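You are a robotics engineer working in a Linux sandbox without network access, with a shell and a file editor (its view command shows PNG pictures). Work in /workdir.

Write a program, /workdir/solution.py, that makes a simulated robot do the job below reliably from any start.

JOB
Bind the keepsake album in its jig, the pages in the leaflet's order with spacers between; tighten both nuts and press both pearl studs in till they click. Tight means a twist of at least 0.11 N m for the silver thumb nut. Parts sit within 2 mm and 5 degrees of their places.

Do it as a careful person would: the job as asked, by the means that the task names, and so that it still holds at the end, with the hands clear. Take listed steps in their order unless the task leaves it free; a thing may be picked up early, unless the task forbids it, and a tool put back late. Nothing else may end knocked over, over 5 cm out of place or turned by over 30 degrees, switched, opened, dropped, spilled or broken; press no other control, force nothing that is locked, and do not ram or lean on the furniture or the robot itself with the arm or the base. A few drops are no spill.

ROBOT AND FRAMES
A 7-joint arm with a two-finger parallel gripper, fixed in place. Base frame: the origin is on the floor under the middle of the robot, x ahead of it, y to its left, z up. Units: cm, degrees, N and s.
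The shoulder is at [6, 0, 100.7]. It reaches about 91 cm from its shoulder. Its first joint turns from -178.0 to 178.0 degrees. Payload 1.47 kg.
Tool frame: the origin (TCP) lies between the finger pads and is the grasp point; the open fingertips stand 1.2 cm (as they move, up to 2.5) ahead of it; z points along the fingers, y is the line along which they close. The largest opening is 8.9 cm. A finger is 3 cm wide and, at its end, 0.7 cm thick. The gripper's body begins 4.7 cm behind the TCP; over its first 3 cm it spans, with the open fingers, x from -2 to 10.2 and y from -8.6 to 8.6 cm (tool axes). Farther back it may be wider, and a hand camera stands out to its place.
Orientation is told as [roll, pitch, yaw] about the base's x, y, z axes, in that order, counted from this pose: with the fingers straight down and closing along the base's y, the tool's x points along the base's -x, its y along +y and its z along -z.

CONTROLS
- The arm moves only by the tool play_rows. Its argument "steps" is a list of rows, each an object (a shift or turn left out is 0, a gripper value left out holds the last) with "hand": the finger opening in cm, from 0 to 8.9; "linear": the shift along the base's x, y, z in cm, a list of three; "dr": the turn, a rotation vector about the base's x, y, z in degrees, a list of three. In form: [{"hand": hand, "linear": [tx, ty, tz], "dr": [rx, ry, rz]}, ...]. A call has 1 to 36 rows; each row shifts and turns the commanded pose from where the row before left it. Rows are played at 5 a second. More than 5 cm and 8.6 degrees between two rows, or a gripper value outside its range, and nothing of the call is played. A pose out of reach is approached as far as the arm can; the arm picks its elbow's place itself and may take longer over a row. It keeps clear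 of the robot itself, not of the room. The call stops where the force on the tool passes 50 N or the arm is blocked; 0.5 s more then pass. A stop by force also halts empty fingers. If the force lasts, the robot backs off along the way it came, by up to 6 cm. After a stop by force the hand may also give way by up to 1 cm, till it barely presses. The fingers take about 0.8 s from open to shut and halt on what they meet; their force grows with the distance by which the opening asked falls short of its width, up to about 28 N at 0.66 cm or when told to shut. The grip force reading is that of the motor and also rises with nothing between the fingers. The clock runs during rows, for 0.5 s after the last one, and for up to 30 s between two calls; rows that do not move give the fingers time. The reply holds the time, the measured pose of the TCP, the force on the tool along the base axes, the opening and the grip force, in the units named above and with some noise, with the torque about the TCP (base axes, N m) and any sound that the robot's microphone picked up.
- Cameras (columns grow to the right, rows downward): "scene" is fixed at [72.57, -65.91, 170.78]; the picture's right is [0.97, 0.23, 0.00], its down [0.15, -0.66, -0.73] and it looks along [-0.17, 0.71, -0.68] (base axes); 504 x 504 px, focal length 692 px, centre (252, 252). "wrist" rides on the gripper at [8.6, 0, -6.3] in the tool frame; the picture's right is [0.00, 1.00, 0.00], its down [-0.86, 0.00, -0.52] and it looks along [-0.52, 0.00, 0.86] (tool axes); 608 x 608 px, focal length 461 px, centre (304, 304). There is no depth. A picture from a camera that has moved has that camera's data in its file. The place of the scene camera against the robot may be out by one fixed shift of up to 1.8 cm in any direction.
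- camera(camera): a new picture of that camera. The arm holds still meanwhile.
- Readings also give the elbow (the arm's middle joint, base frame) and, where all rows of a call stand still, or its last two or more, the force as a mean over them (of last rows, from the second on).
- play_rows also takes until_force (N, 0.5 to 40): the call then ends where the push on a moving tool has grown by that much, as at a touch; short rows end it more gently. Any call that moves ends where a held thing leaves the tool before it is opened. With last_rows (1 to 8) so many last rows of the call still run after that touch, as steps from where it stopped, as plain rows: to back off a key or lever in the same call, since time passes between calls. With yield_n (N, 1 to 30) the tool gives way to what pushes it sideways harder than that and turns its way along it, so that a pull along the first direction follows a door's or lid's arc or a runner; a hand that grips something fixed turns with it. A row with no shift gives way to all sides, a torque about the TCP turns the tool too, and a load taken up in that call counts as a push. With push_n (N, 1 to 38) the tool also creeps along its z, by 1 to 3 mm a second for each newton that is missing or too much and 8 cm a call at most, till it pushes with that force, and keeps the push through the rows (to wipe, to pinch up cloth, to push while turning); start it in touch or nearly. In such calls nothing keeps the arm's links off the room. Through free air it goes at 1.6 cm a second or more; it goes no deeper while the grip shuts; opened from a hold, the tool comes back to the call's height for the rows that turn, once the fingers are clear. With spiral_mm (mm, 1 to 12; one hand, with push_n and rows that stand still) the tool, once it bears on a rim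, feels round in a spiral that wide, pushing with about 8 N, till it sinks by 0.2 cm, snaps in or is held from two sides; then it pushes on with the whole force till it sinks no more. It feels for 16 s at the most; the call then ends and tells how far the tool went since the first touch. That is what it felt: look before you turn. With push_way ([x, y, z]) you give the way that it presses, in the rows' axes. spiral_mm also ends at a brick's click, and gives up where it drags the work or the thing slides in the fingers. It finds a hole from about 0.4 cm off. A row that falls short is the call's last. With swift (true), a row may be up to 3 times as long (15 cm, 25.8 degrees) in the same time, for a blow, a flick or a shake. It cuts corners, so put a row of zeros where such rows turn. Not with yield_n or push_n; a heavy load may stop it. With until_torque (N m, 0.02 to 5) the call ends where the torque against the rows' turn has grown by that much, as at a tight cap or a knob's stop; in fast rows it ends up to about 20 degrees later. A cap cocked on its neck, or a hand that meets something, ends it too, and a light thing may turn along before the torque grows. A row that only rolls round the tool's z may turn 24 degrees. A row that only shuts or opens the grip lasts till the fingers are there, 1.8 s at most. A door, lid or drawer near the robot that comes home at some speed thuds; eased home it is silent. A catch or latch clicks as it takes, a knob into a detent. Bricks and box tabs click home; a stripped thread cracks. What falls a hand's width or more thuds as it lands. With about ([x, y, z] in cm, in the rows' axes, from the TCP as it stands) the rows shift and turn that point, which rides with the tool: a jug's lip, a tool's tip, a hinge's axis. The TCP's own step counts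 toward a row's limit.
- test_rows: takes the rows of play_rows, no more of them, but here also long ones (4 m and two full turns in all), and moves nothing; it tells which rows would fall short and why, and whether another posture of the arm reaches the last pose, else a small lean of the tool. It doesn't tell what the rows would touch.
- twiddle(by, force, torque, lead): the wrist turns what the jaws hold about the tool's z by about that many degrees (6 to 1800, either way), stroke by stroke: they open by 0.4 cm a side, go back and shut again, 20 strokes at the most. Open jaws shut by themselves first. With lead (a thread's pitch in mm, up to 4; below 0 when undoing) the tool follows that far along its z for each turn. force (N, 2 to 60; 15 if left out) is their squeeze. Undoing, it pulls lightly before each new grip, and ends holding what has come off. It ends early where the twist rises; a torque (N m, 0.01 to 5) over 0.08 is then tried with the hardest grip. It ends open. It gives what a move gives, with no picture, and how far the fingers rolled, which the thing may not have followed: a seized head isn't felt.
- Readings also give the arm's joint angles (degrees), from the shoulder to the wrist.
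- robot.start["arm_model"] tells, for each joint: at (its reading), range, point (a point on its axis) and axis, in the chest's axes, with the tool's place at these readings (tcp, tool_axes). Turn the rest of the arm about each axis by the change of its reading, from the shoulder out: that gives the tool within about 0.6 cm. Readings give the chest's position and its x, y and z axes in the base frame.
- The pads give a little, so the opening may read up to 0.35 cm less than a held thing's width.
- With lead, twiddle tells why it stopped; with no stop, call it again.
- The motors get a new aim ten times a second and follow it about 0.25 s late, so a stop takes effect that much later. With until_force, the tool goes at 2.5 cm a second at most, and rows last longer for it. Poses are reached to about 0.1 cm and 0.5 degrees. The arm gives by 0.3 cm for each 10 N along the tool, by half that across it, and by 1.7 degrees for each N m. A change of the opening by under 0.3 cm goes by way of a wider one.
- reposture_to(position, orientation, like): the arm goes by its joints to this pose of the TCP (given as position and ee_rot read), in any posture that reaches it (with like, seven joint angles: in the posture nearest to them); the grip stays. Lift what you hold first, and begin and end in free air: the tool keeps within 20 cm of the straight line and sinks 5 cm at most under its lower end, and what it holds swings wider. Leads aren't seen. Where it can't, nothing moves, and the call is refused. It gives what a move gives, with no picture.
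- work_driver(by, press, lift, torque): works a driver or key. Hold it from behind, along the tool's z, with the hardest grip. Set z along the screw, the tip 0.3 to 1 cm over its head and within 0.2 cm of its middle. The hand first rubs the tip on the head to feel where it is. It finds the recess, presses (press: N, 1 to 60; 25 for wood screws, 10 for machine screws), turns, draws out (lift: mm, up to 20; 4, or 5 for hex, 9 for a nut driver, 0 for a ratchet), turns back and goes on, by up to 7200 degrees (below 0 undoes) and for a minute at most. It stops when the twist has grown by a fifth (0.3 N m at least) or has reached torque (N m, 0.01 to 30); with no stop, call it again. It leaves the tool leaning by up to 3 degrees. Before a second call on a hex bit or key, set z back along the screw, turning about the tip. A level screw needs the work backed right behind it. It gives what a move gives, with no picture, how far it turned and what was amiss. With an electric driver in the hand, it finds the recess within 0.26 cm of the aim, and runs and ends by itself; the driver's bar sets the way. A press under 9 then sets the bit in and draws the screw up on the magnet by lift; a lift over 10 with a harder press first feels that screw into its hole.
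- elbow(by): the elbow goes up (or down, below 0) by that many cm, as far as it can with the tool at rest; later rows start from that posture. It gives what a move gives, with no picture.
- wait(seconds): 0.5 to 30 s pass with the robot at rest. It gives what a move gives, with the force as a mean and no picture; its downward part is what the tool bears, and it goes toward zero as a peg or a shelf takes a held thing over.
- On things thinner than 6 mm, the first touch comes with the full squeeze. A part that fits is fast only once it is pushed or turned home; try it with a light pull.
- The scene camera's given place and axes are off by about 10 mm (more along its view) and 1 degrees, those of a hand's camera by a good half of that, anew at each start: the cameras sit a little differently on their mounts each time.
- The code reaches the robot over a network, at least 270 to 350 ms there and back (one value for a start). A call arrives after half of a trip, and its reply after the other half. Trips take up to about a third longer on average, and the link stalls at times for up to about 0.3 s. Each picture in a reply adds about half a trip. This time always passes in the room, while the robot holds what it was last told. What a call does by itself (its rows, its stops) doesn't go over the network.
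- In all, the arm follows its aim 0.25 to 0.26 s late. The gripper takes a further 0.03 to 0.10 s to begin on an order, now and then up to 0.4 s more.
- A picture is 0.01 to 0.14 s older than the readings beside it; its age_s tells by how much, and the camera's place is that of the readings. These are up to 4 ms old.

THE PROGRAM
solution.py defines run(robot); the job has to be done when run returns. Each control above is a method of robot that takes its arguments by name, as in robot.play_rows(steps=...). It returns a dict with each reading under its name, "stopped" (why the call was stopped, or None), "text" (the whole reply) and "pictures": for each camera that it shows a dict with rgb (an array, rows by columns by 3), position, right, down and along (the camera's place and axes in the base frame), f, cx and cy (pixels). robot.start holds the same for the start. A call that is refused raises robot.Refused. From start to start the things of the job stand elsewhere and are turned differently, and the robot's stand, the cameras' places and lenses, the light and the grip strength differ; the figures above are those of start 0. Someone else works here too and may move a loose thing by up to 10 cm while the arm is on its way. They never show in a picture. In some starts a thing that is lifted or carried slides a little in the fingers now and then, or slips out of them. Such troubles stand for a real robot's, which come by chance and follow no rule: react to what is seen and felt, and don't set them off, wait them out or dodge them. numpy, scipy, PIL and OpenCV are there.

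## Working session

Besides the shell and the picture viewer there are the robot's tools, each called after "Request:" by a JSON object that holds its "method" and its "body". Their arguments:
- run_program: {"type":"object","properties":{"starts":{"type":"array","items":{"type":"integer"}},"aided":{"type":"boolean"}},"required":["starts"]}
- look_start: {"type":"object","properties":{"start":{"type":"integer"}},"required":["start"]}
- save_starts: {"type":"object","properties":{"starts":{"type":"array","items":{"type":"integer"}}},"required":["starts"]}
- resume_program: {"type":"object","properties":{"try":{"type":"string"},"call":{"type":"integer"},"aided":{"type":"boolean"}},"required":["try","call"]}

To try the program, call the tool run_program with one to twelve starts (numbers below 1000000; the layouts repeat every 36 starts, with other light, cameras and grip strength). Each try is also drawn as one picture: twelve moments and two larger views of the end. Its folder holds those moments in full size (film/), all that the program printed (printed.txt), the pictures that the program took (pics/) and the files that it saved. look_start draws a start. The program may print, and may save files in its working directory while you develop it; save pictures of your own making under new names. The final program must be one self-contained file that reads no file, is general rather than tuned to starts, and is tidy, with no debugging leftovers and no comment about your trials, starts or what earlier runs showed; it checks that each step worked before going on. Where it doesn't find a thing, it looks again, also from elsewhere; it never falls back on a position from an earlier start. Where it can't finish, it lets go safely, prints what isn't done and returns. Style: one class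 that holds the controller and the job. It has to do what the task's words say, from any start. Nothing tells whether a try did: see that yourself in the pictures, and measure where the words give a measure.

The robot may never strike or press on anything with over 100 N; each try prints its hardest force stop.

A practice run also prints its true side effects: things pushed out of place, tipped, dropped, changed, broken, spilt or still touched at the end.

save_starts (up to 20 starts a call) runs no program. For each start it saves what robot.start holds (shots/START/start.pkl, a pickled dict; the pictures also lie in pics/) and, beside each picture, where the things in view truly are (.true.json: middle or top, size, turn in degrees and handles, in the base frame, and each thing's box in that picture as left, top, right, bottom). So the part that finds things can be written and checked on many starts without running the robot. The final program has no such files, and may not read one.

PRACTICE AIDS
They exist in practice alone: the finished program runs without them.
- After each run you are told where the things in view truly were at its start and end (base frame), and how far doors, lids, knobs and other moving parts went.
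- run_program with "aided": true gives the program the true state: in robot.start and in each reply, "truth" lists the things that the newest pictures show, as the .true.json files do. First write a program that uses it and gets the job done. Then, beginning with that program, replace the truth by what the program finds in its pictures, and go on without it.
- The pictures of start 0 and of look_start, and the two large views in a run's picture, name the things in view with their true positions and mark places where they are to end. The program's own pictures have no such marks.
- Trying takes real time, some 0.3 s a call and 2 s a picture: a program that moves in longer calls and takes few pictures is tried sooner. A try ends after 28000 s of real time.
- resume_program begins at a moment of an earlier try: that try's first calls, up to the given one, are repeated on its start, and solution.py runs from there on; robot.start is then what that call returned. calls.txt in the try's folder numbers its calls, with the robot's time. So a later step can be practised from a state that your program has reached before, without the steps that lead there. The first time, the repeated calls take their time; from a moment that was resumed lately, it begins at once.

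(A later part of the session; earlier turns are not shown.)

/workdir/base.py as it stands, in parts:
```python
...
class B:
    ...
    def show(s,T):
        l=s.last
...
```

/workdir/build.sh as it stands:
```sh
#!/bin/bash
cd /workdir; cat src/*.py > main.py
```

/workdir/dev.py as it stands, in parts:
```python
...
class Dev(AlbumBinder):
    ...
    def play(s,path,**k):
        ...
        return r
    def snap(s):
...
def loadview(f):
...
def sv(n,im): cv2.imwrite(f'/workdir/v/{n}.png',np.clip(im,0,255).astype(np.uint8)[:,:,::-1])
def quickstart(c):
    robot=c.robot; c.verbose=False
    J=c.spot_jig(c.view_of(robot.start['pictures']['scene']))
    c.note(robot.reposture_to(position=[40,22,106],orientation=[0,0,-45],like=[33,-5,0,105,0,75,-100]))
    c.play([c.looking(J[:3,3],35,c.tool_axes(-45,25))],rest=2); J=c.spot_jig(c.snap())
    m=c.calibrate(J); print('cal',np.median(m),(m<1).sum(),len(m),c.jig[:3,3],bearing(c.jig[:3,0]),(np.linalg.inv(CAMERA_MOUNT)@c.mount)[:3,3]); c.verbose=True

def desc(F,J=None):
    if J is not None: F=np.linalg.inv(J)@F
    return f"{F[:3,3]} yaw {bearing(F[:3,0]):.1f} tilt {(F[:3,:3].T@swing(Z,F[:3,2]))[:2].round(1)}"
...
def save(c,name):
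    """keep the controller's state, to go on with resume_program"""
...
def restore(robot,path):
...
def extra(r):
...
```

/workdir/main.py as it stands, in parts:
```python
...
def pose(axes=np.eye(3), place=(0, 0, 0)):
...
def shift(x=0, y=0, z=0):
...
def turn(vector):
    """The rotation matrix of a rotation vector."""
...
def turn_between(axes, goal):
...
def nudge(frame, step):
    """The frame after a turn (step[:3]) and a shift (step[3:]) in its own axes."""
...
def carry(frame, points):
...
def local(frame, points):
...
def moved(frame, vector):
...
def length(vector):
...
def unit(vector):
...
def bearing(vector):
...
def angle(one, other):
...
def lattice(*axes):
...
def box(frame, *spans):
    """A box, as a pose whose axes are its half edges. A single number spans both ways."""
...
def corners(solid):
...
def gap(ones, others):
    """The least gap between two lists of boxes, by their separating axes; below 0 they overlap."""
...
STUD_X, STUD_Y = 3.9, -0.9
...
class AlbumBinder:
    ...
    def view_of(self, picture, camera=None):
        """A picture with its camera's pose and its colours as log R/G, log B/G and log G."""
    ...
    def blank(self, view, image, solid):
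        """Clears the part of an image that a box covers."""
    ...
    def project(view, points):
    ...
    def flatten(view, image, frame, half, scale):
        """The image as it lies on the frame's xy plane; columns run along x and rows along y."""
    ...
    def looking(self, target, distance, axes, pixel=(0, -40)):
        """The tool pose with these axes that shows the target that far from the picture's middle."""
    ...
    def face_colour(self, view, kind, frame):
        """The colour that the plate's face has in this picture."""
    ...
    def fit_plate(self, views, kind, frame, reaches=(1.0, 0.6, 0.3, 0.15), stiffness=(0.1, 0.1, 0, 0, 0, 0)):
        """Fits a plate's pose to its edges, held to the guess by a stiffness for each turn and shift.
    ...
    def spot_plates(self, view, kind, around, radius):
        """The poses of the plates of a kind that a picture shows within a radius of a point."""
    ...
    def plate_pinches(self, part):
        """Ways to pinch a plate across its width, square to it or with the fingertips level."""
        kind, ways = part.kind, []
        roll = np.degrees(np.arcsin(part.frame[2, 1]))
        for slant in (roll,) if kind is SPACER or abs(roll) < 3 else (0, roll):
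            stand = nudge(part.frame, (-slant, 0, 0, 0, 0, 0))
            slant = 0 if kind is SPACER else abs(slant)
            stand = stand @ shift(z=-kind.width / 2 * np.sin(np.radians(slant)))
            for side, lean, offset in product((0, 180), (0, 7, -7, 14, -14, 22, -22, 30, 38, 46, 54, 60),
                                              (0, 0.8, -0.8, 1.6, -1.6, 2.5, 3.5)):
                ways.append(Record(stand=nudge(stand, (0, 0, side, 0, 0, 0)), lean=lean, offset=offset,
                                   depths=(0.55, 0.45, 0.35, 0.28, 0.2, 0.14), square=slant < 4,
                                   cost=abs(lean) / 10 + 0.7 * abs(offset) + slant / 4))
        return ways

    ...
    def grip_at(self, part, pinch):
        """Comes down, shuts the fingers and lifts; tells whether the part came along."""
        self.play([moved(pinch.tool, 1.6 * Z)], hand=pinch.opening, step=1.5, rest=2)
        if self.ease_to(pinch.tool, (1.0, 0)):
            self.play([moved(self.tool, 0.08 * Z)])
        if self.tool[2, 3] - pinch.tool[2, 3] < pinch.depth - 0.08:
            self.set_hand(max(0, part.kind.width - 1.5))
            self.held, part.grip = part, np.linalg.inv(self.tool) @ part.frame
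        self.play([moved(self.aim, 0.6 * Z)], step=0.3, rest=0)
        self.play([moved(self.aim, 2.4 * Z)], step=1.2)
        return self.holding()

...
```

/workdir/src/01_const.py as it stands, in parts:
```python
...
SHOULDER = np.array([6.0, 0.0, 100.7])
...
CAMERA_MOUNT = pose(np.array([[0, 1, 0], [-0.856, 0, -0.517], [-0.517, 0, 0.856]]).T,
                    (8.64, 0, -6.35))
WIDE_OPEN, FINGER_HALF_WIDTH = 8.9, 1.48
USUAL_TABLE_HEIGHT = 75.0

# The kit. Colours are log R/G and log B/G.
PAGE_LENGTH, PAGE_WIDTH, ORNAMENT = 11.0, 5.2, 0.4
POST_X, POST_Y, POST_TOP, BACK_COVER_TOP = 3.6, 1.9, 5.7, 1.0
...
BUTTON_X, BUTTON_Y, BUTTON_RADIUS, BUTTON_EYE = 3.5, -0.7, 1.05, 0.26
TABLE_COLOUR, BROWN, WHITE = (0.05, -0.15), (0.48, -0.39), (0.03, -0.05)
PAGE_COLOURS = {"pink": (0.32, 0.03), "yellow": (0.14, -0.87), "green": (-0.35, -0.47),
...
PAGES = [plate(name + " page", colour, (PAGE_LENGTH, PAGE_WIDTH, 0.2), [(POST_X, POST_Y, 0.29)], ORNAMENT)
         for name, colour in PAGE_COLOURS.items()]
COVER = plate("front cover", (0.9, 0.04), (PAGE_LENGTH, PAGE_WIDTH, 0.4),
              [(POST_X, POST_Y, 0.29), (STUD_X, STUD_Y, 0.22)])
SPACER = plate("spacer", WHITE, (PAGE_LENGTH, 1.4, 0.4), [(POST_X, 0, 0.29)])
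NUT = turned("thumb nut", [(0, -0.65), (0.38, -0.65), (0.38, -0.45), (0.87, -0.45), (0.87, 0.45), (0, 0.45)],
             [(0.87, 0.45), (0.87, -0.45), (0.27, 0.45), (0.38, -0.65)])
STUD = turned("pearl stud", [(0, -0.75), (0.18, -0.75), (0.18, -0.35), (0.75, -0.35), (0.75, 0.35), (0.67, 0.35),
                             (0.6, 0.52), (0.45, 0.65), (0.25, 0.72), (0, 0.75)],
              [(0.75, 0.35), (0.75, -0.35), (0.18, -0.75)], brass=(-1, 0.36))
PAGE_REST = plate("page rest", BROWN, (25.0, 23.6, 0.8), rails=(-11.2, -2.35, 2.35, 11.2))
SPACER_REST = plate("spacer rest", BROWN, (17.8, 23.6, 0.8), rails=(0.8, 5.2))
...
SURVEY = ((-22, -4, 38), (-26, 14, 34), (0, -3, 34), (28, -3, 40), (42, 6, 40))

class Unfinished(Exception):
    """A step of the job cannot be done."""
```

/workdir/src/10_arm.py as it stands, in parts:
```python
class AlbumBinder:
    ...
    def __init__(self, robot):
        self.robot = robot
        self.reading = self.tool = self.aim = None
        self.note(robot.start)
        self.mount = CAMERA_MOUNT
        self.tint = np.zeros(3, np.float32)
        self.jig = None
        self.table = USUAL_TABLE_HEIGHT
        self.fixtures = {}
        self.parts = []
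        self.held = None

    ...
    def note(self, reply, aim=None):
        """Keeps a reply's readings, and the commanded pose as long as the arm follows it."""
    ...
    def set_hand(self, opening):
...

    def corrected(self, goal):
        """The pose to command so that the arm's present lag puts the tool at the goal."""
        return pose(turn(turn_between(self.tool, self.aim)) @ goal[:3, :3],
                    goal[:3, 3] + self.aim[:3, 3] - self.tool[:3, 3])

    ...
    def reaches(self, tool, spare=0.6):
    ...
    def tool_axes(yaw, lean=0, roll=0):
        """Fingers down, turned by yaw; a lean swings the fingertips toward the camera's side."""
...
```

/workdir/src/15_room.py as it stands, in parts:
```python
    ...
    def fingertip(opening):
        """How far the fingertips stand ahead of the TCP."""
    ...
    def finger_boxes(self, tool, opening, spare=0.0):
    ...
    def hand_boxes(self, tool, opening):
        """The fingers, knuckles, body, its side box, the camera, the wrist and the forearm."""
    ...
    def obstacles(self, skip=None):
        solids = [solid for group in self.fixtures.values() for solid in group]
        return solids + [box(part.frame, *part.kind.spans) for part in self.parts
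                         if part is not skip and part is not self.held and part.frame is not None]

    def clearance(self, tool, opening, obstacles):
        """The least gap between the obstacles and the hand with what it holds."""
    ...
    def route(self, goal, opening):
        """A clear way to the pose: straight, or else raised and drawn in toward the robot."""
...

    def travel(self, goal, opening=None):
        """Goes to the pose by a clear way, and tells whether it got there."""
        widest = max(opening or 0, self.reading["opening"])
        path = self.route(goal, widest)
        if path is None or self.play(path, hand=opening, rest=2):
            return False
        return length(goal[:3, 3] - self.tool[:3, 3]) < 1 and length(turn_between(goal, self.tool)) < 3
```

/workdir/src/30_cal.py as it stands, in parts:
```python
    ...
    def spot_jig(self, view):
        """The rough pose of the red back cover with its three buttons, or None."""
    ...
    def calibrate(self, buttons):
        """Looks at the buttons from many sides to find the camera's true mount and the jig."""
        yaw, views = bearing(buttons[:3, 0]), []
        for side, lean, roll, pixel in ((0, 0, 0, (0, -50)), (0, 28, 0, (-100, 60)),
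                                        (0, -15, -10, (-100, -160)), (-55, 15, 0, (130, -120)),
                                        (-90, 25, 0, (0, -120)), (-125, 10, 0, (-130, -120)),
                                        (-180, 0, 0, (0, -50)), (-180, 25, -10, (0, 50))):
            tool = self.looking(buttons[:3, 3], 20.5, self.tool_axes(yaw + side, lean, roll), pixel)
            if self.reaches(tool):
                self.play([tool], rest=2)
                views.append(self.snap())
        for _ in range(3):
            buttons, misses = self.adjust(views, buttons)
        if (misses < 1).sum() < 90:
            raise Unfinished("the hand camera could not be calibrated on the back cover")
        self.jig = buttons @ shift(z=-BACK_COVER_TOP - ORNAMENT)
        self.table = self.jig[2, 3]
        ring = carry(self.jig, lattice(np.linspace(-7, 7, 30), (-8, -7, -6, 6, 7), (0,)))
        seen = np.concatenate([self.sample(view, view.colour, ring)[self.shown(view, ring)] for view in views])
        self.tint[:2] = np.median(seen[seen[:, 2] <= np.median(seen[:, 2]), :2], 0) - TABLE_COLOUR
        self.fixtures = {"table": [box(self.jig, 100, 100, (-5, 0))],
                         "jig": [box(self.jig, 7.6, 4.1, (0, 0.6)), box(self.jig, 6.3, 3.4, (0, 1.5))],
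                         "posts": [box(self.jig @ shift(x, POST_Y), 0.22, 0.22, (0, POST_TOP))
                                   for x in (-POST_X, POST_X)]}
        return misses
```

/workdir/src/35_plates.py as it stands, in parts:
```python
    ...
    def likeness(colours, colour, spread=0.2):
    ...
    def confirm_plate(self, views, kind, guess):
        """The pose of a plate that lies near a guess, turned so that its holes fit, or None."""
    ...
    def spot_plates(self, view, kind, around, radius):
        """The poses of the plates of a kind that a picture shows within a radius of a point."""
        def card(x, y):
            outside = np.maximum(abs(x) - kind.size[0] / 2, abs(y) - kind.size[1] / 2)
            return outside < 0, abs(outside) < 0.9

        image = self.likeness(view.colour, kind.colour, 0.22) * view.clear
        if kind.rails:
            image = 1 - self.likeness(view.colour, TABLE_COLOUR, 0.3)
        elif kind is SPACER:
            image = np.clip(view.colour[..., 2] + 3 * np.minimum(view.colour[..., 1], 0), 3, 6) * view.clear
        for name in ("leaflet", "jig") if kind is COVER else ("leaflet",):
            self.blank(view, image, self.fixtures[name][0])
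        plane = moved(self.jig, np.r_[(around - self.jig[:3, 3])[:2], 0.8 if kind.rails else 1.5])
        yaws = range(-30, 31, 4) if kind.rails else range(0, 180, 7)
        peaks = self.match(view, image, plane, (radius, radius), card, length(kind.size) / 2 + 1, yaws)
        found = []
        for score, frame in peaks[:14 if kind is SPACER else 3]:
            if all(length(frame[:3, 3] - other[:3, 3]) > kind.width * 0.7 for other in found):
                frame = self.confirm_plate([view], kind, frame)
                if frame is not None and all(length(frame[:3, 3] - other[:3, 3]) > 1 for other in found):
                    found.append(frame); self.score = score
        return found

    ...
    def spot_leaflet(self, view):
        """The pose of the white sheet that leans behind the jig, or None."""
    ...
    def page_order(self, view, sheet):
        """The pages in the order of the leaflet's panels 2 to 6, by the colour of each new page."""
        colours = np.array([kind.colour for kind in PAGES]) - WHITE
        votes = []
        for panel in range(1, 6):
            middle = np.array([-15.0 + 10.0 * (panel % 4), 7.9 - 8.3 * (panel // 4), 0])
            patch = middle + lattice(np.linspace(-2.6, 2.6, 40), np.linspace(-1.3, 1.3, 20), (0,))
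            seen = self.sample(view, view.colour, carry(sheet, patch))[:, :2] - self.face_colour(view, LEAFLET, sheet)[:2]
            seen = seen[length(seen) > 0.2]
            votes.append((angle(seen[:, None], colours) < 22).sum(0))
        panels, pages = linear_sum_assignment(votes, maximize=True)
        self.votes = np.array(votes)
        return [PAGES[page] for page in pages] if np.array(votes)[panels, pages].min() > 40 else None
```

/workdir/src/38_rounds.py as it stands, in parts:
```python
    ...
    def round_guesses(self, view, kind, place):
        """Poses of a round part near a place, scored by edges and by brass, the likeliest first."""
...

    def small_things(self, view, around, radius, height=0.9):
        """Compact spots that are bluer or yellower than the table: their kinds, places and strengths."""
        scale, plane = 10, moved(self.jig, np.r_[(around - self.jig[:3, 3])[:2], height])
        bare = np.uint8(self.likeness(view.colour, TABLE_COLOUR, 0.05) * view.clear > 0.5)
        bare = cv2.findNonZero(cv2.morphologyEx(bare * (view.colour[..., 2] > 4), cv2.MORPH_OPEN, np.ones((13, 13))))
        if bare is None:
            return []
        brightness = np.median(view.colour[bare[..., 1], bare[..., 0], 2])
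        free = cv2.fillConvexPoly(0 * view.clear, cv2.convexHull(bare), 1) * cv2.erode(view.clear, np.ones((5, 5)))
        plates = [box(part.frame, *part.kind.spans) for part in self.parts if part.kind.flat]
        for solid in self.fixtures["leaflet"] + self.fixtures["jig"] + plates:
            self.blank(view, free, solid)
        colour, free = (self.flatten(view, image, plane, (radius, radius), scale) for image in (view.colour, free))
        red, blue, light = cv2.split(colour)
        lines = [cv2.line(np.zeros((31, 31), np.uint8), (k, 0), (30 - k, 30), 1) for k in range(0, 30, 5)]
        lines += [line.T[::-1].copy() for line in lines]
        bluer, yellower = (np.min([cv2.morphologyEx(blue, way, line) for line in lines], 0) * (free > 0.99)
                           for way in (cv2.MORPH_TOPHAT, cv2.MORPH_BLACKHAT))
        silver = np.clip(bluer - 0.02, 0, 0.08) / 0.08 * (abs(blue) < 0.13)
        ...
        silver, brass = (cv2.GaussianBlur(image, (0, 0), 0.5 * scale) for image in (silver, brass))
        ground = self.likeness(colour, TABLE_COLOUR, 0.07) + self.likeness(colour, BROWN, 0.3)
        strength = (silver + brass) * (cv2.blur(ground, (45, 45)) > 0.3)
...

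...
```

```bash
cd /workdir && cat > t10.py <<'E'
from t4 import *
import glob
for d in sorted(glob.glob('runs/019_start*'))+['runs/021_start72']:
  o=d[14:]; T=sum([loadview(f)[0].truth for f in glob.glob(d+'/v1*.pkl')],[])
  for n,k in ((101,SPACER_REST),(104,PAGE_REST)):
    b,v=loadview(f'{d}/v{n}.pkl'); t=[t for t in T if t['name']==k.name]
    if not t: o+=' | no truth'; continue
    t=t[0]; c=np.array(t['centre'])
    F0=pose(turn(Z*t['yaw']),c); F,q=b.fit_plate([v],k,F0,(1,.6,.3,.15)); dbg=b.dbg
    S=b.spot_plates(v,k,c+(2,2,0),23)
    o+=f" | {len(S)} {b.face_colour(v,k,F0)[:2]} q{q:.2f} {dbg[0]} dz{F[2,3]-c[2]:.1f}"
  print(o)
E
python3 t10.py
```

```text
100 | 0 [ 0.3  -0.28] q0.96 [1.   1.   0.75 1.  ] dz-0.1 | 1 [ 0.3  -0.28] q0.76 [0.96 0.75 0.67 0.5 ] dz-0.1
103 | no truth | no truth
104 | 1 [ 0.3 -0.3] q0.97 [1.   0.96 0.92 1.  ] dz-0.0 | no truth
72 | no truth | 1 [ 0.32 -0.3 ] q0.76 [0.79 0.96 0.58 0.5 ] dz-0.1
73 | no truth | no truth
77 | no truth | no truth
80 | no truth | no truth
82 | 1 [ 0.31 -0.28] q1.00 [1. 1. 1. 1.] dz-0.2 | 1 [ 0.31 -0.29] q0.65 [0.79 0.54 0.58 0.67] dz-0.1
86 | no truth | no truth
87 | no truth | no truth
88 | no truth | no truth
98 | 1 [ 0.3  -0.29] q0.99 [1.   1.   1.   0.92] dz-0.1 | 0 [ 0.3  -0.28] q0.75 [1.   0.68 0.67 0.45] dz-0.1
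72 | no truth | 1 [ 0.31 -0.29] q0.76 [0.79 0.96 0.58 0.5 ] dz-0.1
```

```bash
cd /workdir && sed -i 's/(0.48, -0.39)/(0.32, -0.3)/' src/01_const.py && sed -i 's/self.likeness(colour, BROWN, 0.3)/self.likeness(colour, BROWN, 0.2)/' src/38_rounds.py && ./build.sh && cat > t10.py <<'E'
from t4 import *
import glob
from multiprocessing import Pool
def one(d):
  o=d[14:]; b2,_=loadview(sorted(glob.glob(d+'/v2*.pkl'))[0])
  for n,k,kk in ((101,SPACER_REST,'spacer'),(104,PAGE_REST,'page')):
    b,v=loadview(f'{d}/v{n}.pkl'); c=np.mean([p.frame[:3,3] for p in b2.parts if p.kind.name.endswith(kk)],0)
    S=b.spot_plates(v,k,c,23); o+=f" | {len(S)} "+(f"{desc(S[0],b.jig)} {b.fit_plate([v],k,S[0],(.15,))[1]:.2f}" if S else '')
  if len(b2.parts)!=12: o+=str([(p.kind.name,desc(p.frame,b.jig)) for p in b2.parts if p.kind is SPACER])
  return o
print('\n'.join(Pool(2).map(one,sorted(glob.glob('runs/019_start*')))))
E
OMP_NUM_THREADS=1 python3 t10.py
```

```text
100 | 1 [-20.67  -3.18   0.69] yaw -1.2 tilt [ 0.  -0.2] 0.99 | 1 [26.54 -5.83  0.73] yaw -1.8 tilt [ 0.2 -0.4] 0.76
103 | 1 [-19.66  -3.84   0.55] yaw 0.2 tilt [0.4 0.1] 1.00 | 1 [28.33 -5.79  0.75] yaw 3.0 tilt [0.1 0. ] 0.86
104 | 1 [-21.68  -5.17   0.75] yaw 7.5 tilt [ 0.  -0.1] 1.00 | 1 [27.57 -4.63  0.74] yaw -3.1 tilt [-0.1 -0.1] 0.86
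72 | 1 [-20.52  -3.69   0.8 ] yaw -0.4 tilt [0.  0.2] 1.00 | 1 [27.37 -3.15  0.77] yaw -1.4 tilt [ 0.  -0.1] 0.78
73 | 1 [-18.91  -3.94   0.69] yaw 2.5 tilt [-0.1  0. ] 1.00 | 1 [25.88 -5.99  0.76] yaw 0.4 tilt [-0.2 -0.2] 0.81
77 | 1 [-19.67  -3.83   0.8 ] yaw 0.0 tilt [0.4 0.3] 1.00 | 1 [24.5  -3.78  0.77] yaw -0.1 tilt [0.4 0.3] 0.71
80 | 1 [-19.69  -3.99   0.72] yaw 0.2 tilt [0.1 0.2] 1.00 | 1 [28.58 -4.01  0.72] yaw -2.0 tilt [-0.2  0.1] 0.82
82 | 1 [-18.77  -5.47   0.67] yaw -4.6 tilt [-0.  0.] 1.00 | 1 [27.1  -3.86  0.77] yaw 1.3 tilt [-0.1 -0. ] 0.65
86 | 1 [-19.66  -4.08   0.67] yaw 0.1 tilt [-0.5  0.1] 1.00 | 1 [21.86 -4.71  0.74] yaw -6.2 tilt [-0.6 -0. ] 0.65
87 | 1 [-20.66  -6.41   0.71] yaw -0.1 tilt [ 0.1 -0.2] 1.00 | 1 [23.9  -4.99  0.71] yaw 1.9 tilt [-0.  -0.3] 0.76
88 | 1 [-18.58  -5.4    0.73] yaw -2.2 tilt [ 0.2 -0.1] 1.00 | 1 [23.78 -6.1   0.77] yaw -1.0 tilt [-0.1 -0.2] 0.71[('spacer', '[-15.73 -11.52   1.99] yaw -2.2 tilt [-3.4 -0.2]'), ('spacer', '[-15.56  -7.52   2.  ] yaw -2.3 tilt [0.8 0.2]'), ('spacer', '[-15.08   4.5    1.94] yaw -2.2 tilt [-0.2 -0.1]'), ('spacer', '[-15.25   0.48   2.  ] yaw 177.8 tilt [ 0. -0.]'), ('spacer', '[-15.39  -3.52   1.97] yaw 177.8 tilt [-0.5 -0.4]'), ('spacer', '[-15.87 -15.53   2.  ] yaw -2.4 tilt [1.5 0.4]'), ('spacer', '[-11.21   3.15   6.51] yaw 174.7 tilt [-1.5 10.6]')]
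98 | 1 [-18.72  -4.33   0.69] yaw 2.8 tilt [-0.2 -0.1] 0.99 | 1 [24.37 -5.28  0.73] yaw -4.4 tilt [-0.1 -0.1] 0.75
```

```bash
cd /workdir && sed -i 's/fit_plate/fit/g' src/*.py t8.py t9.py t10.py && python3 - <<'E'
s=open('src/01_const.py').read()
s=s.replace("[(0.75, 0.35), (0.75, -0.35), (0.18, -0.75)]","[(0.72, 0.35), (0.72, -0.35), (0.17, -0.72)]")
s=s.replace("""USUAL_TABLE_HEIGHT = 75.0
""","""USUAL_TABLE_HEIGHT = 75.0
HOME_POSTURE = (33, -5, 0, 105, 0, 75, -100)
HOME_PLACE, HOME_YAW = (40, 22, 106), -45
""")
s=s.replace("""

class Unfinished""","""MAP_HALF, MAP_SCALE = (60, 40), 2


class Unfinished""")
open('src/01_const.py','w').write(s)

s=open('src/10_arm.py').read()
s=s.replace("        self.jig = None\n","        self.jig = self.album = None\n")
s=s.replace("        self.parts = []\n","        self.tabletop = 0\n        self.parts = []\n")
s=s.replace('''    def corrected(''','''    def go_home(self):
        """Takes up a sound posture high over the table."""
        self.note(self.robot.reposture_to(position=list(HOME_PLACE), orientation=[0, 0, HOME_YAW],
                                          like=list(HOME_POSTURE)))

    def mind_elbow(self):
        """Raises the elbow where it has sagged aside, since that winds the shoulder toward its stop."""
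        if abs(self.reading["joint angles"][2]) > 30:
            self.note(self.robot.elbow(by=20))

    def corrected(''')
open('src/10_arm.py','w').write(s)

s=open('src/15_room.py').read()
s=s.replace("if part is not skip and part is not self.held and part.frame is not None]","if part is not skip and part is not self.held]")
i=s.index("    def travel(")
s=s[:i]+'''    def follow(self, path, opening=None):
        """Goes along the poses, and tells whether it got to the last one."""
        if path is None or self.play(path, hand=opening, rest=2):
            return False
        self.mind_elbow()
        return length(path[-1][:3, 3] - self.tool[:3, 3]) < 1 and length(turn_between(path[-1], self.tool)) < 3

    def travel(self, goal, opening=None):
        """Goes to the pose by a clear way, by way of home if a joint's stop holds the arm up."""
        widest, load = max(opening or 0, self.reading["opening"]), self.held
        path = self.route(goal, widest)
        if self.follow(path, opening):
            return True
        if path is None or (load and not self.holding()):
            return False
        self.withdraw()
        return (not load or self.holding()) and self.follow(self.route(goal, widest), opening)

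    def withdraw(self):
        """Rises, draws in toward the robot and goes home."""
        inward = (SHOULDER - self.tool[:3, 3]) * (1, 1, 0)
        raised = moved(self.tool, unit(inward) * np.clip(length(inward) - 45, 0, 30)
                       + max(0, self.table + 22 - self.tool[2, 3]) * Z)
        self.follow(self.route(raised, self.reading["opening"]) or [moved(self.tool, 4 * Z), raised])
        self.go_home()
'''
open('src/15_room.py','w').write(s)

s=open('src/30_cal.py').read()
s=s.replace("        self.jig = buttons @","        self.jig = self.album = buttons @")
s=s.replace('''box(self.jig, 6.3, 3.4, (0, 1.5))],
                         "posts": [box(self.jig @ shift(x, POST_Y), 0.22, 0.22, (0, POST_TOP))
                                   for x in (-POST_X, POST_X)]}
        return misses
''','''box(self.jig, 6.3, 3.4, (0, 1.5))]}
        self.note_album(self.jig)

    def note_album(self, frame):
        """Keeps the album's place; it has some play in the jig."""
        self.album = pose(turn(Z * bearing(frame[:3, 0])), (*frame[:2, 3], self.table))
        self.fixtures["posts"] = [box(self.album @ shift(x, POST_Y), 0.22, 0.22, (0, POST_TOP))
                                  for x in (-POST_X, POST_X)]

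    def find_jig(self):
        """Finds the jig with the scene camera or from above, then exactly with the hand camera."""
        seen = self.spot_jig(self.view_of(self.robot.start["pictures"]["scene"]))
        self.go_home()
        sweep = [SHOULDER * (1, 1, 0) + 58 * turn(Z * side) @ X + self.table * Z for side in (30, 0, 60, -30)]
        for spot in ([] if seen is None else [seen[:3, 3]]) + sweep:
            tool = self.looking(spot, 35, self.tool_axes(bearing(spot - SHOULDER) - 80, 25))
            if self.follow([tool], WIDE_OPEN):
                seen = self.spot_jig(self.snap())
                if seen is not None and self.calibrate(seen):
                    return
                self.go_home()
        raise Unfinished("the jig was not found")
''')
s=s.replace('''            raise Unfinished("the hand camera could not be calibrated on the back cover")
''','''            self.mount = CAMERA_MOUNT
            return False
''').replace("        self.note_album(self.jig)\n","        self.note_album(self.jig)\n        return True\n")
s=s.replace('''            if self.reaches(tool):
                self.play([tool], rest=2)
                views.append(self.snap())
''','''            if self.reaches(tool) and self.follow([tool]):
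                views.append(self.snap())
''')
open('src/30_cal.py','w').write(s)

s=open('src/35_plates.py').read()
s=s.replace("found.append(frame); self.score = score","found.append(frame)").replace("for score, frame in peaks[:14","for _, frame in peaks[:14").replace("        self.votes = np.array(votes)\n","")
open('src/35_plates.py','w').write(s)

s=open('src/38_rounds.py').read()
i=s.index("    def small_things")
s=s[:i]+'''    def bare_table(self, view):
        """Marks the pixels that show the table top."""
        bare = (self.likeness(view.colour, TABLE_COLOUR, 0.05) * view.clear > 0.5) & (view.colour[..., 2] > 4)
        return cv2.morphologyEx(np.uint8(bare), cv2.MORPH_OPEN, np.ones((13, 13)))

    def small_things(self, view, around, radius):
        """The kinds and places of compact silver or brass spots around a point, the plainest first."""
        scale, plane, bare = 10, moved(self.jig, around - self.jig[:3, 3]), self.bare_table(view)
        if not bare.any():
            return []
        free = cv2.fillConvexPoly(0 * view.clear, cv2.convexHull(cv2.findNonZero(bare)), 1)
        free *= cv2.erode(view.clear, np.ones((5, 5)))
        covered = any(part.kind is COVER and part.done for part in self.parts)
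        for solid in self.fixtures["leaflet"] + ([] if covered else self.fixtures["jig"]) + [
                box(part.frame, *part.kind.spans) for part in self.parts if part.kind.flat and not part.done]:
            self.blank(view, free, solid)
        colour, free = (self.flatten(view, image, plane, (radius, radius), scale) for image in (view.colour, free))
        red, blue, light = cv2.split(colour)
        lines = [cv2.line(np.zeros((31, 31), np.uint8), (k, 0), (30 - k, 30), 1) for k in range(0, 30, 5)]
        lines += [line.T[::-1].copy() for line in lines]
        bluer, yellower, greyer = (
            np.min([cv2.morphologyEx(image, cv2.MORPH_TOPHAT, line) for line in lines], 0) * (free > 0.99)
            for image in (blue, -blue, -red))
        silver = np.clip(np.maximum(bluer - 0.02, greyer - 0.3) / 0.08, 0, 1) * (np.hypot(red, blue) < 0.16)
        brass = (np.clip((yellower - 0.03) / 0.12, 0, 1) * (blue + 0.55 * red < -0.16)
                 * (light > np.median(view.colour[bare > 0, 2]) - 0.75))
        silver, brass = (cv2.GaussianBlur(image, (0, 0), 0.5 * scale) for image in (silver, brass))
        ground = sum(self.likeness(colour, *tone) for tone in ((TABLE_COLOUR, 0.07), (BROWN, 0.2), (COVER.colour, 0.3)))
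        strength = (silver + brass) * (cv2.blur(ground, (45, 45)) > 0.3)
        peaks = np.argwhere((strength == cv2.dilate(strength, np.ones((19, 19)))) & (strength > 0.08))
        return [(STUD if brass[row, column] > 0.045 else NUT,
                 carry(plane, (column / scale - radius, row / scale - radius, 0)))
                for row, column in sorted(peaks, key=lambda peak: -strength[tuple(peak)])]

    def confirm_round(self, views, around):
        """The kind and pose of the nut or stud that two views show near a point, or None."""
        spots = [min((place for _, place in self.small_things(view, around, 5)), default=around,
                     key=lambda place: length(place - around)) for view in views]
        pairs = []
        for kind in (NUT, STUD):
            firsts, seconds = (self.round_guesses(view, kind, spot) for view, spot in zip(views, spots))
            axes = np.array([frame[:3, 2] for _, frame in seconds])
            for score, frame in firsts[:40]:
                other_score, other = seconds[np.argmax(angle(axes, frame[:3, 2]) < 15)]
                pairs.append((score + other_score, kind, frame, other))
        for score, kind, *frames in sorted(pairs, key=lambda pair: -pair[0])[:3]:
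            eyes = np.array([view.camera[:3, 3] for view in views])
            rays = unit(np.array([frame[:3, 3] for frame in frames]) - eyes)
            ranges = np.linalg.lstsq(rays.T * (1, -1), eyes[1] - eyes[0], rcond=None)[0]
            frame = pose(frames[0][:3, :3], (eyes + ranges[:, None] * rays).mean(0))
            frame, share = self.fit(views, kind, frame, (0.25, 0.15, 0.1), (0.1, 0.1, 9, 0, 0, 0))
            if score > 15 and share > 0.6 and 0.1 < frame[2, 3] - self.table < 7:
                return kind, frame
        return None
'''
open('src/38_rounds.py','w').write(s)
E
cat > src/40_stock.py <<'E'

    # ---------------------------------------------------------------- taking stock

    def look_at(self, target, distance, leans=(31, 20, 40, 10, 50, 0, 60), pixel=(0, -20)):
        """A picture of a point from the first side that the hand can safely get to, or None."""
        obstacles, ahead = self.obstacles(), bearing(self.jig[:3, 0]) - 90
        for farther, lean, side in product((0, 5, 10), leans, (0, -30, 30, -60, 60)):
            tool = self.looking(target, distance + farther, self.tool_axes(ahead + side, lean), pixel)
            if self.reaches(tool) and self.clearance(tool, WIDE_OPEN, obstacles) > 1.5:
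                if self.travel(tool, WIDE_OPEN):
                    return self.snap()
        return None

    def read_leaflet(self):
        for distance, leans in ((46, (62, 56, 50)), (52, (56, 50, 44)), (40, (64, 58, 52))):
            view = self.look_at(carry(self.jig, (2, 16, 11)), distance, leans)
            sheet = view and self.spot_leaflet(view)
            order = sheet is not None and self.page_order(view, sheet)
            if order:
                self.fixtures["leaflet"] = [box(sheet, 21.1, (-15.6, 15), (-19, 0.2))]
                return order
        raise Unfinished("the leaflet could not be read")

    def loose(self, kind):
        return [part for part in self.parts if part.kind is kind and not part.done]

    def survey(self, wanted=None, aside=(0, 0)):
        """Looks over the table: all of it, or until a part of the wanted kind turns up."""
        for x, y, distance in SURVEY:
            if not self.loose(wanted):
                self.take_stock(carry(self.jig, (x + aside[0], y + aside[1], 0)), distance)

    def take_stock(self, spot, distance=32):
        """Looks down on a spot and notes the parts, the rests and the bare table around it."""
        spot = np.r_[spot[:2], self.table]
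        view = self.look_at(spot, distance)
        if view is None:
            return
        for kind in (SPACER, COVER, *PAGES):
            if kind is SPACER or not any(part.kind is kind and part.done for part in self.parts):
                for frame in self.spot_plates(view, kind, spot, 26):
                    if not self.threaded(kind, frame) and (kind is not SPACER or frame[2, 3] < self.table + 4):
                        self.enter(kind, frame, view)
        for kind, place in self.small_things(view, spot + 0.9 * Z, 26):
            self.enter(kind, pose(place=place), view)
        for rest, kinds in ((SPACER_REST, [SPACER]), (PAGE_REST, PAGES)):
            places = [part.frame[:3, 3] for kind in kinds for part in self.loose(kind)]
            if rest.name not in self.fixtures and len(places) > 3 and length(np.mean(places, 0) - spot) < 18:
                for frame in self.spot_plates(view, rest, np.mean(places, 0), 23)[:1]:
                    frame = pose(turn(Z * bearing(frame[:3, 0])), (*frame[:2, 3], self.table + 0.8))
                    self.fixtures[rest.name] = [box(frame, *rest.spans)] + [
                        box(frame @ shift(x), 0.4, rest.width / 2, (0, 0.8)) for x in rest.rails]
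        bare = self.flatten(view, self.bare_table(view), self.jig, MAP_HALF, MAP_SCALE)
        self.tabletop |= cv2.morphologyEx(bare, cv2.MORPH_CLOSE, np.ones((9, 9)))

    def threaded(self, kind, frame):
        """Whether a plate at this pose has both posts through its holes."""
        holes = local(self.album, carry(frame, [(x, y, 0) for x, y, _ in kind.holes[:2]]))
        return (length(np.c_[abs(holes[:, 0]) - POST_X, holes[:, 1] - POST_Y]) < 0.5).all()

    def enter(self, kind, frame, view):
        """Notes a part that was seen, unless it is known from a better view."""
        pixel = self.project(view, frame[:3, 3])
        seen = Record(kind=kind, frame=frame, doubt=length(pixel - view.centre), done=False, grip=None)
        for part in self.parts:
            apart = length(self.project(view, part.frame[:3, 3]) - pixel)
            if (part.kind is kind and not part.done and (kind is not SPACER or apart < 18) if kind.flat
                    else not part.kind.flat and apart < 20):
                if seen.doubt < part.doubt and not part.done:
                    vars(part).update(vars(seen))
                return
        self.parts.append(seen)

    def lose(self, part):
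        """Forgets where a part was, and looks for it around there."""
        self.parts = [other for other in self.parts if other is not part]
        self.take_stock(part.frame[:3, 3])

    def examine(self, part):
        """Takes a close look at a part, and tells whether it is there."""
        place, kind = part.frame[:3, 3], part.kind
        if kind.flat:
            view = self.look_at(place, 22)
            frame = view and self.confirm_plate([view], kind, part.frame)
        else:
            views = [self.look_at(place, 19, pixel=(aside, -60)) for aside in (-170, 170)]
            part.kind, frame = all(views) and self.confirm_round(views, place) or (kind, None)
        if frame is None:
            self.lose(part)
            return False
        part.frame, part.doubt = frame, 0
        return part.kind is kind

    def find(self, kind):
        """The handiest loose part of a kind; the table is searched again if none is known."""
        for aside in ((0, 0), (-5, 6), (5, -6)):
            self.survey(kind, aside)
        if not self.loose(kind):
            raise Unfinished(f"no {kind.name} was found")
        return min(self.loose(kind), key=lambda part: length(part.frame[:3, 3] - SHOULDER))
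E
git mv src/50_job.py /tmp/ 2>/dev/null || mv src/50_job.py /tmp/50_job_old.py
cat > src/45_pick.py <<'E'

    # ---------------------------------------------------------------- picking up

    def ease_to(self, goal, heights, touch=2.5):
        """Comes down on a pose by stages, making good the arm's lag; tells whether it was stopped."""
        return any(self.play([self.corrected(moved(goal, height * Z))], step=0.2, rest=2, until_force=touch)
                   for height in heights)

    def plate_pinches(self, part):
        """Ways to pinch a plate across its width, square to it or with the fingertips level."""
        kind, roll = part.kind, np.degrees(np.arcsin(part.frame[2, 1]))
        for slant, side in product((roll,) if kind is SPACER or abs(roll) < 3 else (0, roll), (0, 180)):
            stand = nudge(part.frame, (-slant, 0, 0, 0, 0, 0))
            slant = 0 if kind is SPACER else abs(slant)
            stand = nudge(stand, (0, 0, side, 0, 0, -kind.width / 2 * np.sin(np.radians(slant))))
            for lean in (0, 7, -7, 14, -14, 22, -22, 30, 38, 46, 54):
                axes = self.tool_axes(0, lean)
                for offset, depth in product((0, 0.8, -0.8, 1.6, -1.6, 2.5, 3.5), (0.55, 0.45, 0.35, 0.28, 0.2, 0.14)):
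                    tips = (offset, 0, FINGER_HALF_WIDTH * abs(axes[2, 0]) - depth)
                    yield (abs(lean) / 10 + 0.7 * abs(offset) + slant / 4 - 5 * depth, depth,
                           stand @ pose(axes, tips - self.fingertip(kind.width) * axes[:, 2]))

    def round_pinches(self, part):
        """Ways to pinch a nut or a stud across its axis, best those that let it be stood upright."""
        axis, bite = part.frame[:3, 2], 0.4 if part.kind is NUT else 0.24
        yaws = range(0, 360, 15) if abs(axis[2]) > 0.99 else bearing(axis) + np.array([0, 180])
        for yaw in yaws:
            pitch = bearing((turn(Z * -yaw) @ axis)[[2, 0]]) if axis[2] < 0.99 else 0
            for lean in {np.clip(pitch, -22, 56), -20, -10, 0, 10, 20, 30, 40, 48, 56}:
                askew = (lean - pitch + 180) % 360 - 180
                left = abs(askew - np.clip(askew, -22, 56))
                axes = self.tool_axes(yaw, lean)
                for offset, share in product((0, 0.5, -0.5, 0.9, -0.9, 1.15, -1.15), (1, 0.75, 0.5)):
                    middle = (offset, 0, self.fingertip(part.kind.width) - share * bite)
                    yield (left / 4 + abs(askew) / 20 + abs(offset) - 3 * share, share * bite,
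                           pose(axes, part.frame[:3, 3] - axes @ middle))

    def choose_pinch(self, part, suits):
        """The best pinch that is in reach and clear of other things, and whose grip suits."""
        obstacles, width = self.obstacles(part), part.kind.width
        ways = self.plate_pinches(part) if part.kind.flat else self.round_pinches(part)
        for _, depth, tool in sorted(ways, key=lambda way: way[0] + angle(way[2][:3, 1], self.tool[:3, 1]) / 300):
            grip, raised = np.linalg.inv(tool) @ part.frame, moved(tool, 3 * Z)
            if not (self.reaches(tool) and self.reaches(raised, 0.3)):
                continue
            for opening in (width + 1.2, width + 0.7):
                hand = self.hand_boxes(tool, opening)
                if (gap(hand[:6] + self.finger_boxes(tool, width), obstacles) > 0.05
                        and gap(hand[6:] + self.hand_boxes(raised, opening), obstacles) > 0.5):
                    if suits(grip):
                        return Record(tool=tool, opening=opening, depth=depth)
                    break
        return None

    def pick(self, part, suits):
        """Picks a part up in a way that suits, after a last look from just above it.

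        Returns None if there is no such way, else whether the part came along.
        """
        pinch = self.choose_pinch(part, suits)
        if pinch is None:
            return None
        hovers = (moved(pinch.tool, up * Z - back * pinch.tool[:3, 2]) for up, back in ((6, 0), (3, 3), (3, 0)))
        if not any(self.reaches(hover, 0.3) and self.travel(hover, pinch.opening) for hover in hovers):
            return None
        view = self.snap()
        if part.kind.flat:
            frame = self.confirm_plate([view], part.kind, part.frame)
        else:
            frame, share = self.fit([view], part.kind, part.frame, (0.2, 0.1), (1, 1, 9, 20, 20, 20))
            frame = part.frame if share > 0.5 and length(frame[:3, 3] - part.frame[:3, 3]) < 0.15 else None
        if frame is None:
            self.lose(part)
            return False
        part.frame, part.doubt, planned = frame, 0, pinch.tool
        pinch = self.choose_pinch(part, suits)
        if not pinch or length(turn_between(planned, pinch.tool)) > 25 or length((planned - pinch.tool)[:3, 3]) > 3:
            return False
        return self.grip_at(part, pinch)

    def grip_at(self, part, pinch):
        """Comes down, shuts the fingers and lifts; tells whether the part came along."""
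        self.play([moved(pinch.tool, 3 * Z), moved(pinch.tool, 1.6 * Z)], hand=pinch.opening, step=1.5, rest=2)
        if self.ease_to(pinch.tool, (1.0, 0)):
            self.play([moved(self.tool, 0.08 * Z)])
        if self.tool[2, 3] - pinch.tool[2, 3] < pinch.depth - 0.08:
            self.set_hand(max(0, part.kind.width - 1.5))
            self.held, part.grip = part, np.linalg.inv(self.tool) @ part.frame
        part.doubt = np.inf
        by_posts = gap([box(part.frame, *part.kind.spans)], self.fixtures["posts"]) < 0.3
        self.play([moved(self.aim, 0.6 * Z)], step=0.3, rest=0)
        self.play([moved(self.aim, (POST_TOP if by_posts else 2.4) * Z)], step=1.2)
        return self.holding()

    def holding(self):
        """Whether the part is still between the fingers; if not, it is taken to lie under them."""
        part = self.held
        if part and abs(self.reading["opening"] - part.kind.width + 0.15) > 0.1 * part.kind.width + 0.2:
            part.frame, self.held = self.tool @ part.grip, None
            part.frame[2, 3] = min(part.frame[2, 3], self.table + 1.5)
            self.set_hand(part.kind.width + 0.7)
        return self.held is not None

    def measure_grip(self):
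        """Finds how the held part lies in the fingers; tells whether it could."""
        part, view = self.held, self.snap()
        guess = self.tool @ part.grip
        if part.kind.flat:
            stiffness = (2 if part.kind is SPACER else 0.1, 0.05, 0, 0, 0, 0)
            fits = (self.fit([view], part.kind, guess @ shift(slip), (0.8, 0.5, 0.25, 0.12), stiffness)
                    for slip in (0, 1, -1, 2, -2))
        else:
            guesses = [guess] + [frame for _, frame in self.round_guesses(view, part.kind, guess[:3, 3])[:2]]
            fits = (self.fit([view], part.kind, self.squared(frame), (0.2, 0.12, 0.08), (9, 0.3, 9, 9, 9, 9))
                    for frame in guesses)
        for frame, share in fits:
            if share > 0.65:
                part.grip = np.linalg.inv(self.tool) @ frame
                return True
        return False

    def squared(self, frame):
        """A round part's pose with its axis square to the fingers' closing, which is then its y."""
        closing = self.tool[:3, 1]
        across = unit(np.cross(closing, frame[:3, 2]))
        return pose(np.c_[across, closing, np.cross(across, closing)], frame[:3, 3])

    # ---------------------------------------------------------------- putting down

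    def let_go(self, rise=5.0):
        part, self.held = self.held, None
        part.frame = self.tool @ part.grip
        self.set_hand(min(self.reading["opening"], part.kind.width) + 0.85)
        self.play([moved(self.aim, 1.0 * Z), moved(self.aim, rise * Z)], step=1.5, rest=2)

    def on_table(self, points):
        cells = ((local(self.jig, points)[:, :2] + MAP_HALF) * MAP_SCALE).round().astype(int)
        return self.tabletop[tuple(np.clip(cells[:, ::-1], 0, np.subtract(self.tabletop.shape, 1)).T)].all()

    def put_down(self):
        """Sets the held part on free table, as nearly upright as the hand allows, for a better grip."""
        part, obstacles = self.held, self.obstacles()
        kind, (x, _, z) = part.kind, part.grip[:3, 2]
        pitch = bearing(np.array([-z, x]))
        lean, ahead = np.clip(pitch, -21, 56), bearing(self.jig[:3, 0])
        next_leans = (0,) if abs(pitch - lean) < 20 else (0, 54)
        body = corners(box(np.eye(4), *kind.spans)) if kind.flat else np.r_[kind.rims, kind.skin]
        spots = lattice(range(-12, 52, 2), range(-16, 9, 2), range(-210, 31, 30))
        for x, y, side in sorted(spots, key=lambda spot: length((spot - (0, -10, -60)) * (1, 1, 0.04))):
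            place, tool = carry(self.jig, (x, y, 0)), pose(self.tool_axes(ahead + side, lean))
            fingers = np.concatenate([corners(solid) for solid in self.finger_boxes(tool, kind.width)])
            points = carry(tool @ part.grip, body)
            tool[:3, 3] = place - (*(tool @ part.grip)[:2, 3], np.r_[points, fingers][:, 2].min() - 0.06)
            room = box(pose(turn(Z * (ahead + side)), place), kind.spans[0] + 1.5, kind.width / 2 + 2, (0, 2))
            later = [pose(axes, place + Z - self.fingertip(kind.width) * axes[:, 2] + axes[2, 0] * Z)
                     for axes in (self.tool_axes(ahead + side, other) for other in next_leans)]
            if (self.on_table(corners(room)) and gap([room], obstacles[1:]) > 0 and all(
                    self.reaches(other) and self.reaches(moved(other, 6 * Z))
                    and gap(self.hand_boxes(other, kind.width + 1.2), obstacles[1:]) > 1 for other in [tool] + later)):
                if self.travel(moved(tool, 3 * Z)) and self.holding():
                    self.ease_to(tool, (0.8, 0))
                    self.let_go()
                return
        raise Unfinished(f"there was no room to put the {kind.name} down")

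    def fetch(self, kind, suits):
        """Gets a part of this kind into the fingers with a grip that suits, shifting it first if need be."""
        for _ in range(16):
            part = self.find(kind)
            if (part.doubt == np.inf or part.doubt and not kind.flat) and not self.examine(part):
                continue
            picked = self.pick(part, suits)
            if picked:
                return part
            if picked is None and (not part.doubt or self.examine(part)):
                picked = self.pick(part, lambda grip: True)
                if picked:
                    self.measure_grip()
                    self.put_down()
                elif picked is None:
                    self.drag(part)
        raise Unfinished(f"a {kind.name} could not be picked up")
E
cat > src/60_job.py <<'E'

    # ---------------------------------------------------------------- the stack

    def release_height(self, seat, grip, kind):
        """How far over its seat a plate must be let go for the fingers to stay clear, or None."""
        if abs(grip[1, 2]) > 0.12:
            return None
        obstacles = self.obstacles()
        for height in np.arange(0.05, min(0.9, self.table + POST_TOP - seat[2, 3] - 0.25), 0.05):
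            tool = moved(seat @ np.linalg.inv(grip), height * Z)
            if not (self.reaches(tool) and self.reaches(moved(tool, 6 * Z), 0.3)):
                return None
            if gap(self.hand_boxes(tool, kind.width + 0.7) + self.finger_boxes(tool, kind.width), obstacles) > 0.1:
                return height
        return None

    def thread_plate(self, seat):
        """Lowers the held plate over the posts and lets it go just over its seat; tells whether it did."""
        part = self.held
        entry = moved(seat, (self.table + POST_TOP + part.kind.size[2] - seat[2, 3]) * Z)
        for aside in ((0, 0), (0, 0), (0.15, 0), (-0.15, 0), (0, 0.15), (0, -0.15)):
            above = moved(entry @ np.linalg.inv(part.grip), 1.6 * Z)
            if not (self.travel(above) and self.holding() and self.measure_grip()):
                return False
            height = self.release_height(seat, part.grip, part.kind)
            if height is None:
                return False
            if not self.ease_to(entry @ shift(*aside) @ np.linalg.inv(part.grip), (1.0, 0.6, 0.25, -0.5), 8):
                tool = moved(seat @ np.linalg.inv(part.grip), height * Z)
                self.ease_to(tool, np.linspace(self.tool[2, 3] - tool[2, 3], 0, 3)[1:], 8)
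                if self.holding():
                    self.let_go()
                return True
            self.play([moved(self.aim, 1.8 * Z)], step=0.6)
            if not self.holding():
                return False
        return False

    def seated(self, kind, seat):
        """The pose of a plate that lies flat on the stack with the posts through it, or None."""
        for pixel in ((0, -170), (90, -60)):
            view = self.look_at(seat[:3, 3], 20, pixel=pixel)
            if view and length(self.face_colour(view, kind, seat)[:2] - kind.colour) < 0.22:
                frame, share = self.fit([view], kind, seat, (0.5, 0.3, 0.15), (2 if kind is SPACER else 0.1, 0.1, 0, 0, 0, 0))
                self.dbg = (share, self.dbg, local(seat, frame[:3, 3]), turn_between(seat, frame))
                if (share > 0.55 and self.threaded(kind, frame) and abs(frame[2, 3] - seat[2, 3]) < 0.45
                        and angle(frame[:3, 2], Z) < 5):
                    return frame
        return None

    def stack(self, kind, top):
        """Puts the next plate on the posts, with its upper face at that height."""
        for _ in range(5):
            seat = self.album @ shift(0, POST_Y if kind is SPACER else 0, top)
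            part = self.fetch(kind, lambda grip: self.release_height(seat, grip, kind) is not None)
            self.thread_plate(seat)
            if self.holding():
                self.put_down()
                continue
            frame = self.seated(kind, seat)
            if frame is not None:
                if kind is not SPACER:
                    self.note_album(frame)
                part.frame, part.done = self.album @ shift(0, POST_Y if kind is SPACER else 0, top), True
                return
        raise Unfinished(f"a {kind.name} would not go onto the posts")
E
python3 - <<'E'
s=open('/workdir/dev.py').read()
i=s.index("def quickstart"); j=s.index("def desc")
s=s[:i]+'''def quickstart(c):
    c.verbose=False; c.find_jig(); print('cal',c.jig[:3,3],bearing(c.jig[:3,0]),(np.linalg.inv(CAMERA_MOUNT)@c.mount)[:3,3])

'''+s[j:]
s+='''
def _wrap(name,show):
    base=getattr(AlbumBinder,name)
    def f(s,*a,**k):
        r=base(s,*a,**k)
        try: m=show(s,r,*a,**k)
        except Exception as e: m='ERR '+repr(e)
        if m is not None: print(f"{s.reading['t']:.0f} v{getattr(s,'n',0)} {name}:",m)
        return r
    setattr(Dev,name,f)
def gd(g): return f"{g[:3,3]} pitch {bearing(np.array([-g[2,2],g[0,2]])):.1f} roll {np.degrees(np.arcsin(g[1,2])):.1f}"
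def lean_of(T): return f"lean {angle(T[:3,2],-Z):.0f} yaw {bearing(T[:3,1])-90:.0f}"
_wrap('examine',lambda s,r,p:f"{r} {p.kind.name} {desc(p.frame,s.jig)}")
_wrap('lose',lambda s,r,p:f"{p.kind.name} was {local(s.jig,p.frame[:3,3])} now {[local(s.jig,q.frame[:3,3]).round(1).tolist() for q in s.loose(p.kind)]}")
_wrap('grip_at',lambda s,r,p,k:f"{r} {p.kind.name} {desc(p.frame,s.jig)} {lean_of(k.tool)} d{k.depth:.2f} o{s.reading['opening']} {gd(p.grip) if p.grip is not None else ''}")
_wrap('measure_grip',lambda s,r:f"{r} {gd(s.held.grip)} {s.dbg}")
_wrap('pick',lambda s,r,p,f:None if r else f"{r} {p.kind.name} {desc(p.frame,s.jig)}")
_wrap('put_down',lambda s,r:f"{local(s.jig,s.tool[:3,3])} {lean_of(s.tool)}")
_wrap('seated',lambda s,r,k,seat:f"{r is not None} {k.name} {s.dbg}")
_wrap('follow',lambda s,r,p,o=None:None if r else f"FAILED path {p and len(p)} {s.reading['stopped']} {np.round(s.reading['joint angles'])}")
_wrap('ease_to',lambda s,r,g,h,t=2.5:f"stopped at {local(s.jig,s.tool[:3,3])-local(s.jig,g[:3,3])} F {s.reading['ft_force']} {s.reading['stopped'][:40]}" if r else None)
'''
open('/workdir/dev.py','w').write(s)
E
./build.sh; cat > t8.py <<'E'
from t4 import *
import glob,time
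from multiprocessing import Pool
def one(g):
    fs=sorted(glob.glob(g+'*.pkl'))[-3:]
    if len(fs)<2: return None
    V=[loadview(f) for f in fs]; b,v=V[0]
    t=min([t for t in b.truth if t['size'][0]<2.2],key=lambda t:length(b.project(v,np.array(t['centre']))-v.centre)); p=np.array(t['centre'])
    t0=time.time(); r=b.confirm_round([V[0][1],V[-1][1]],np.r_[p[:2]+0.3,74.9])
    if r is None: return f"{g[14:]} NONE"
    e=r[1][:3,3]-p-(0,0,0.1 if r[0] is NUT else 0); dt=angle(r[1][:3,2],Z)-t['tilt']
    return f"{g[14:]} {r[0].name} {e} {dt:.0f} {time.time()-t0:.0f}s" if length(e)>.15 or abs(dt)>5 or (r[0] is NUT)!=(t['name'][0]=='s') else '.'
if __name__=='__main__':
    print(' | '.join(r for r in Pool(2).map(one,sorted({f[:-5] for f in glob.glob('runs/019_start*/v2*.pkl')})) if r))
E
OMP_NUM_THREADS=1 python3 t8.py
```

```text
. | . | . | . | . | . | 104/v23 NONE | . | . | . | . | . | . | . | . | . | . | . | . | . | . | . | 86/v21 pearl stud [ 0.04 -0.03 -0.17] 2 6s | . | . | . | 87/v21 pearl stud [-0.04 -0.04 -0.15] 3 6s | . | . | . | . | . | 98/v22 pearl stud [ 0.05  0.03 -0.14] 4 5s
```

```bash
cd /workdir && cat >> src/60_job.py <<'E'

    # ---------------------------------------------------------------- nuts and studs

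    @staticmethod
    def in_line(grip):
        """Whether a round part is held upright on the tool's axis."""
        return abs(grip[0, 3]) < 0.15 and angle(grip[:3, 2], -Z) < 6

    def measure_cover(self):
        """The front cover's pose on the stack."""
        cover = next(part for part in self.parts if part.kind is COVER and part.done)
        views = [self.look_at(cover.frame[:3, 3], 19, pixel=(aside, -60)) for aside in (-130, 130)]
        frame, share = self.fit([view for view in views if view], COVER, cover.frame, (0.5, 0.3, 0.15))
        if share < 0.5:
            raise Unfinished("the front cover is not in its place")
        cover.frame = frame
        self.note_album(frame)
        return frame

    def bring(self, kind, hole, yaw):
        """Brings a round part upright to just over a point; returns the tool pose that puts its foot there."""
        for _ in range(5):
            part = self.fetch(kind, self.in_line)
            tool = pose(self.tool_axes(yaw), hole + 3 * Z)
            if self.travel(tool) and self.holding() and self.measure_grip() and self.in_line(part.grip):
                return moved(tool, hole - carry(tool @ part.grip, (0, 0, kind.spans[2][0])))
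            if self.holding():
                self.put_down()
        raise Unfinished(f"a {kind.name} could not be held upright")
E
./build.sh; cat > solution.py <<'E'
import sys; sys.path.insert(0,'/workdir')
from dev import *
def run(robot):
    c=restore(robot,'012_start34/l4.8'); c.verbose=False; c.n=100; J=c.jig; c.tabletop=0; c.note_album(J)
    for p in c.parts:
        if p.kind is COVER: p.frame=J@shift(0,0,4.9); p.done=True
    c.held=None
    c.survey(); print([(p.kind.name,local(J,p.frame[:3,3]).round(1).tolist()) for p in c.parts if not p.done])
    for side in (-1,1):
        C=c.measure_cover(); print('cover',desc(C,J))
        hole=carry(C,(side*POST_X,POST_Y,0)); hole[2]=c.table+POST_TOP
        tool=c.bring(NUT,hole,bearing(J[:3,0])); part=c.held
        c.ease_to(tool,(0.8,0.4,0.15,-0.6),3)
        for i in range(5):
            r=c.note(robot.twiddle(by=1800,force=15,torque=0.17,lead=0.8)); print(r['t'],local(J,(c.tool@part.grip)[:3,3]),r['joint angles'][6],r['stopped'],extra(r)[:260])
            if 'twist' in r['text']: break
        c.let_go(); part.done=True; part.frame=C@shift(side*POST_X,POST_Y,0.65)
    C=c.measure_cover(); print('cover',desc(C,J)); c.note(robot.wait(seconds=0.5)); save(c,'nuts')
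    hole=carry(C,(-STUD_X,STUD_Y,0))
    tool=c.bring(STUD,hole,bearing(J[:3,0])-90); c.note(robot.wait(seconds=0.5),c.aim); c.goal=tool; save(c,'stud')
E
```

```text
(no output)
```

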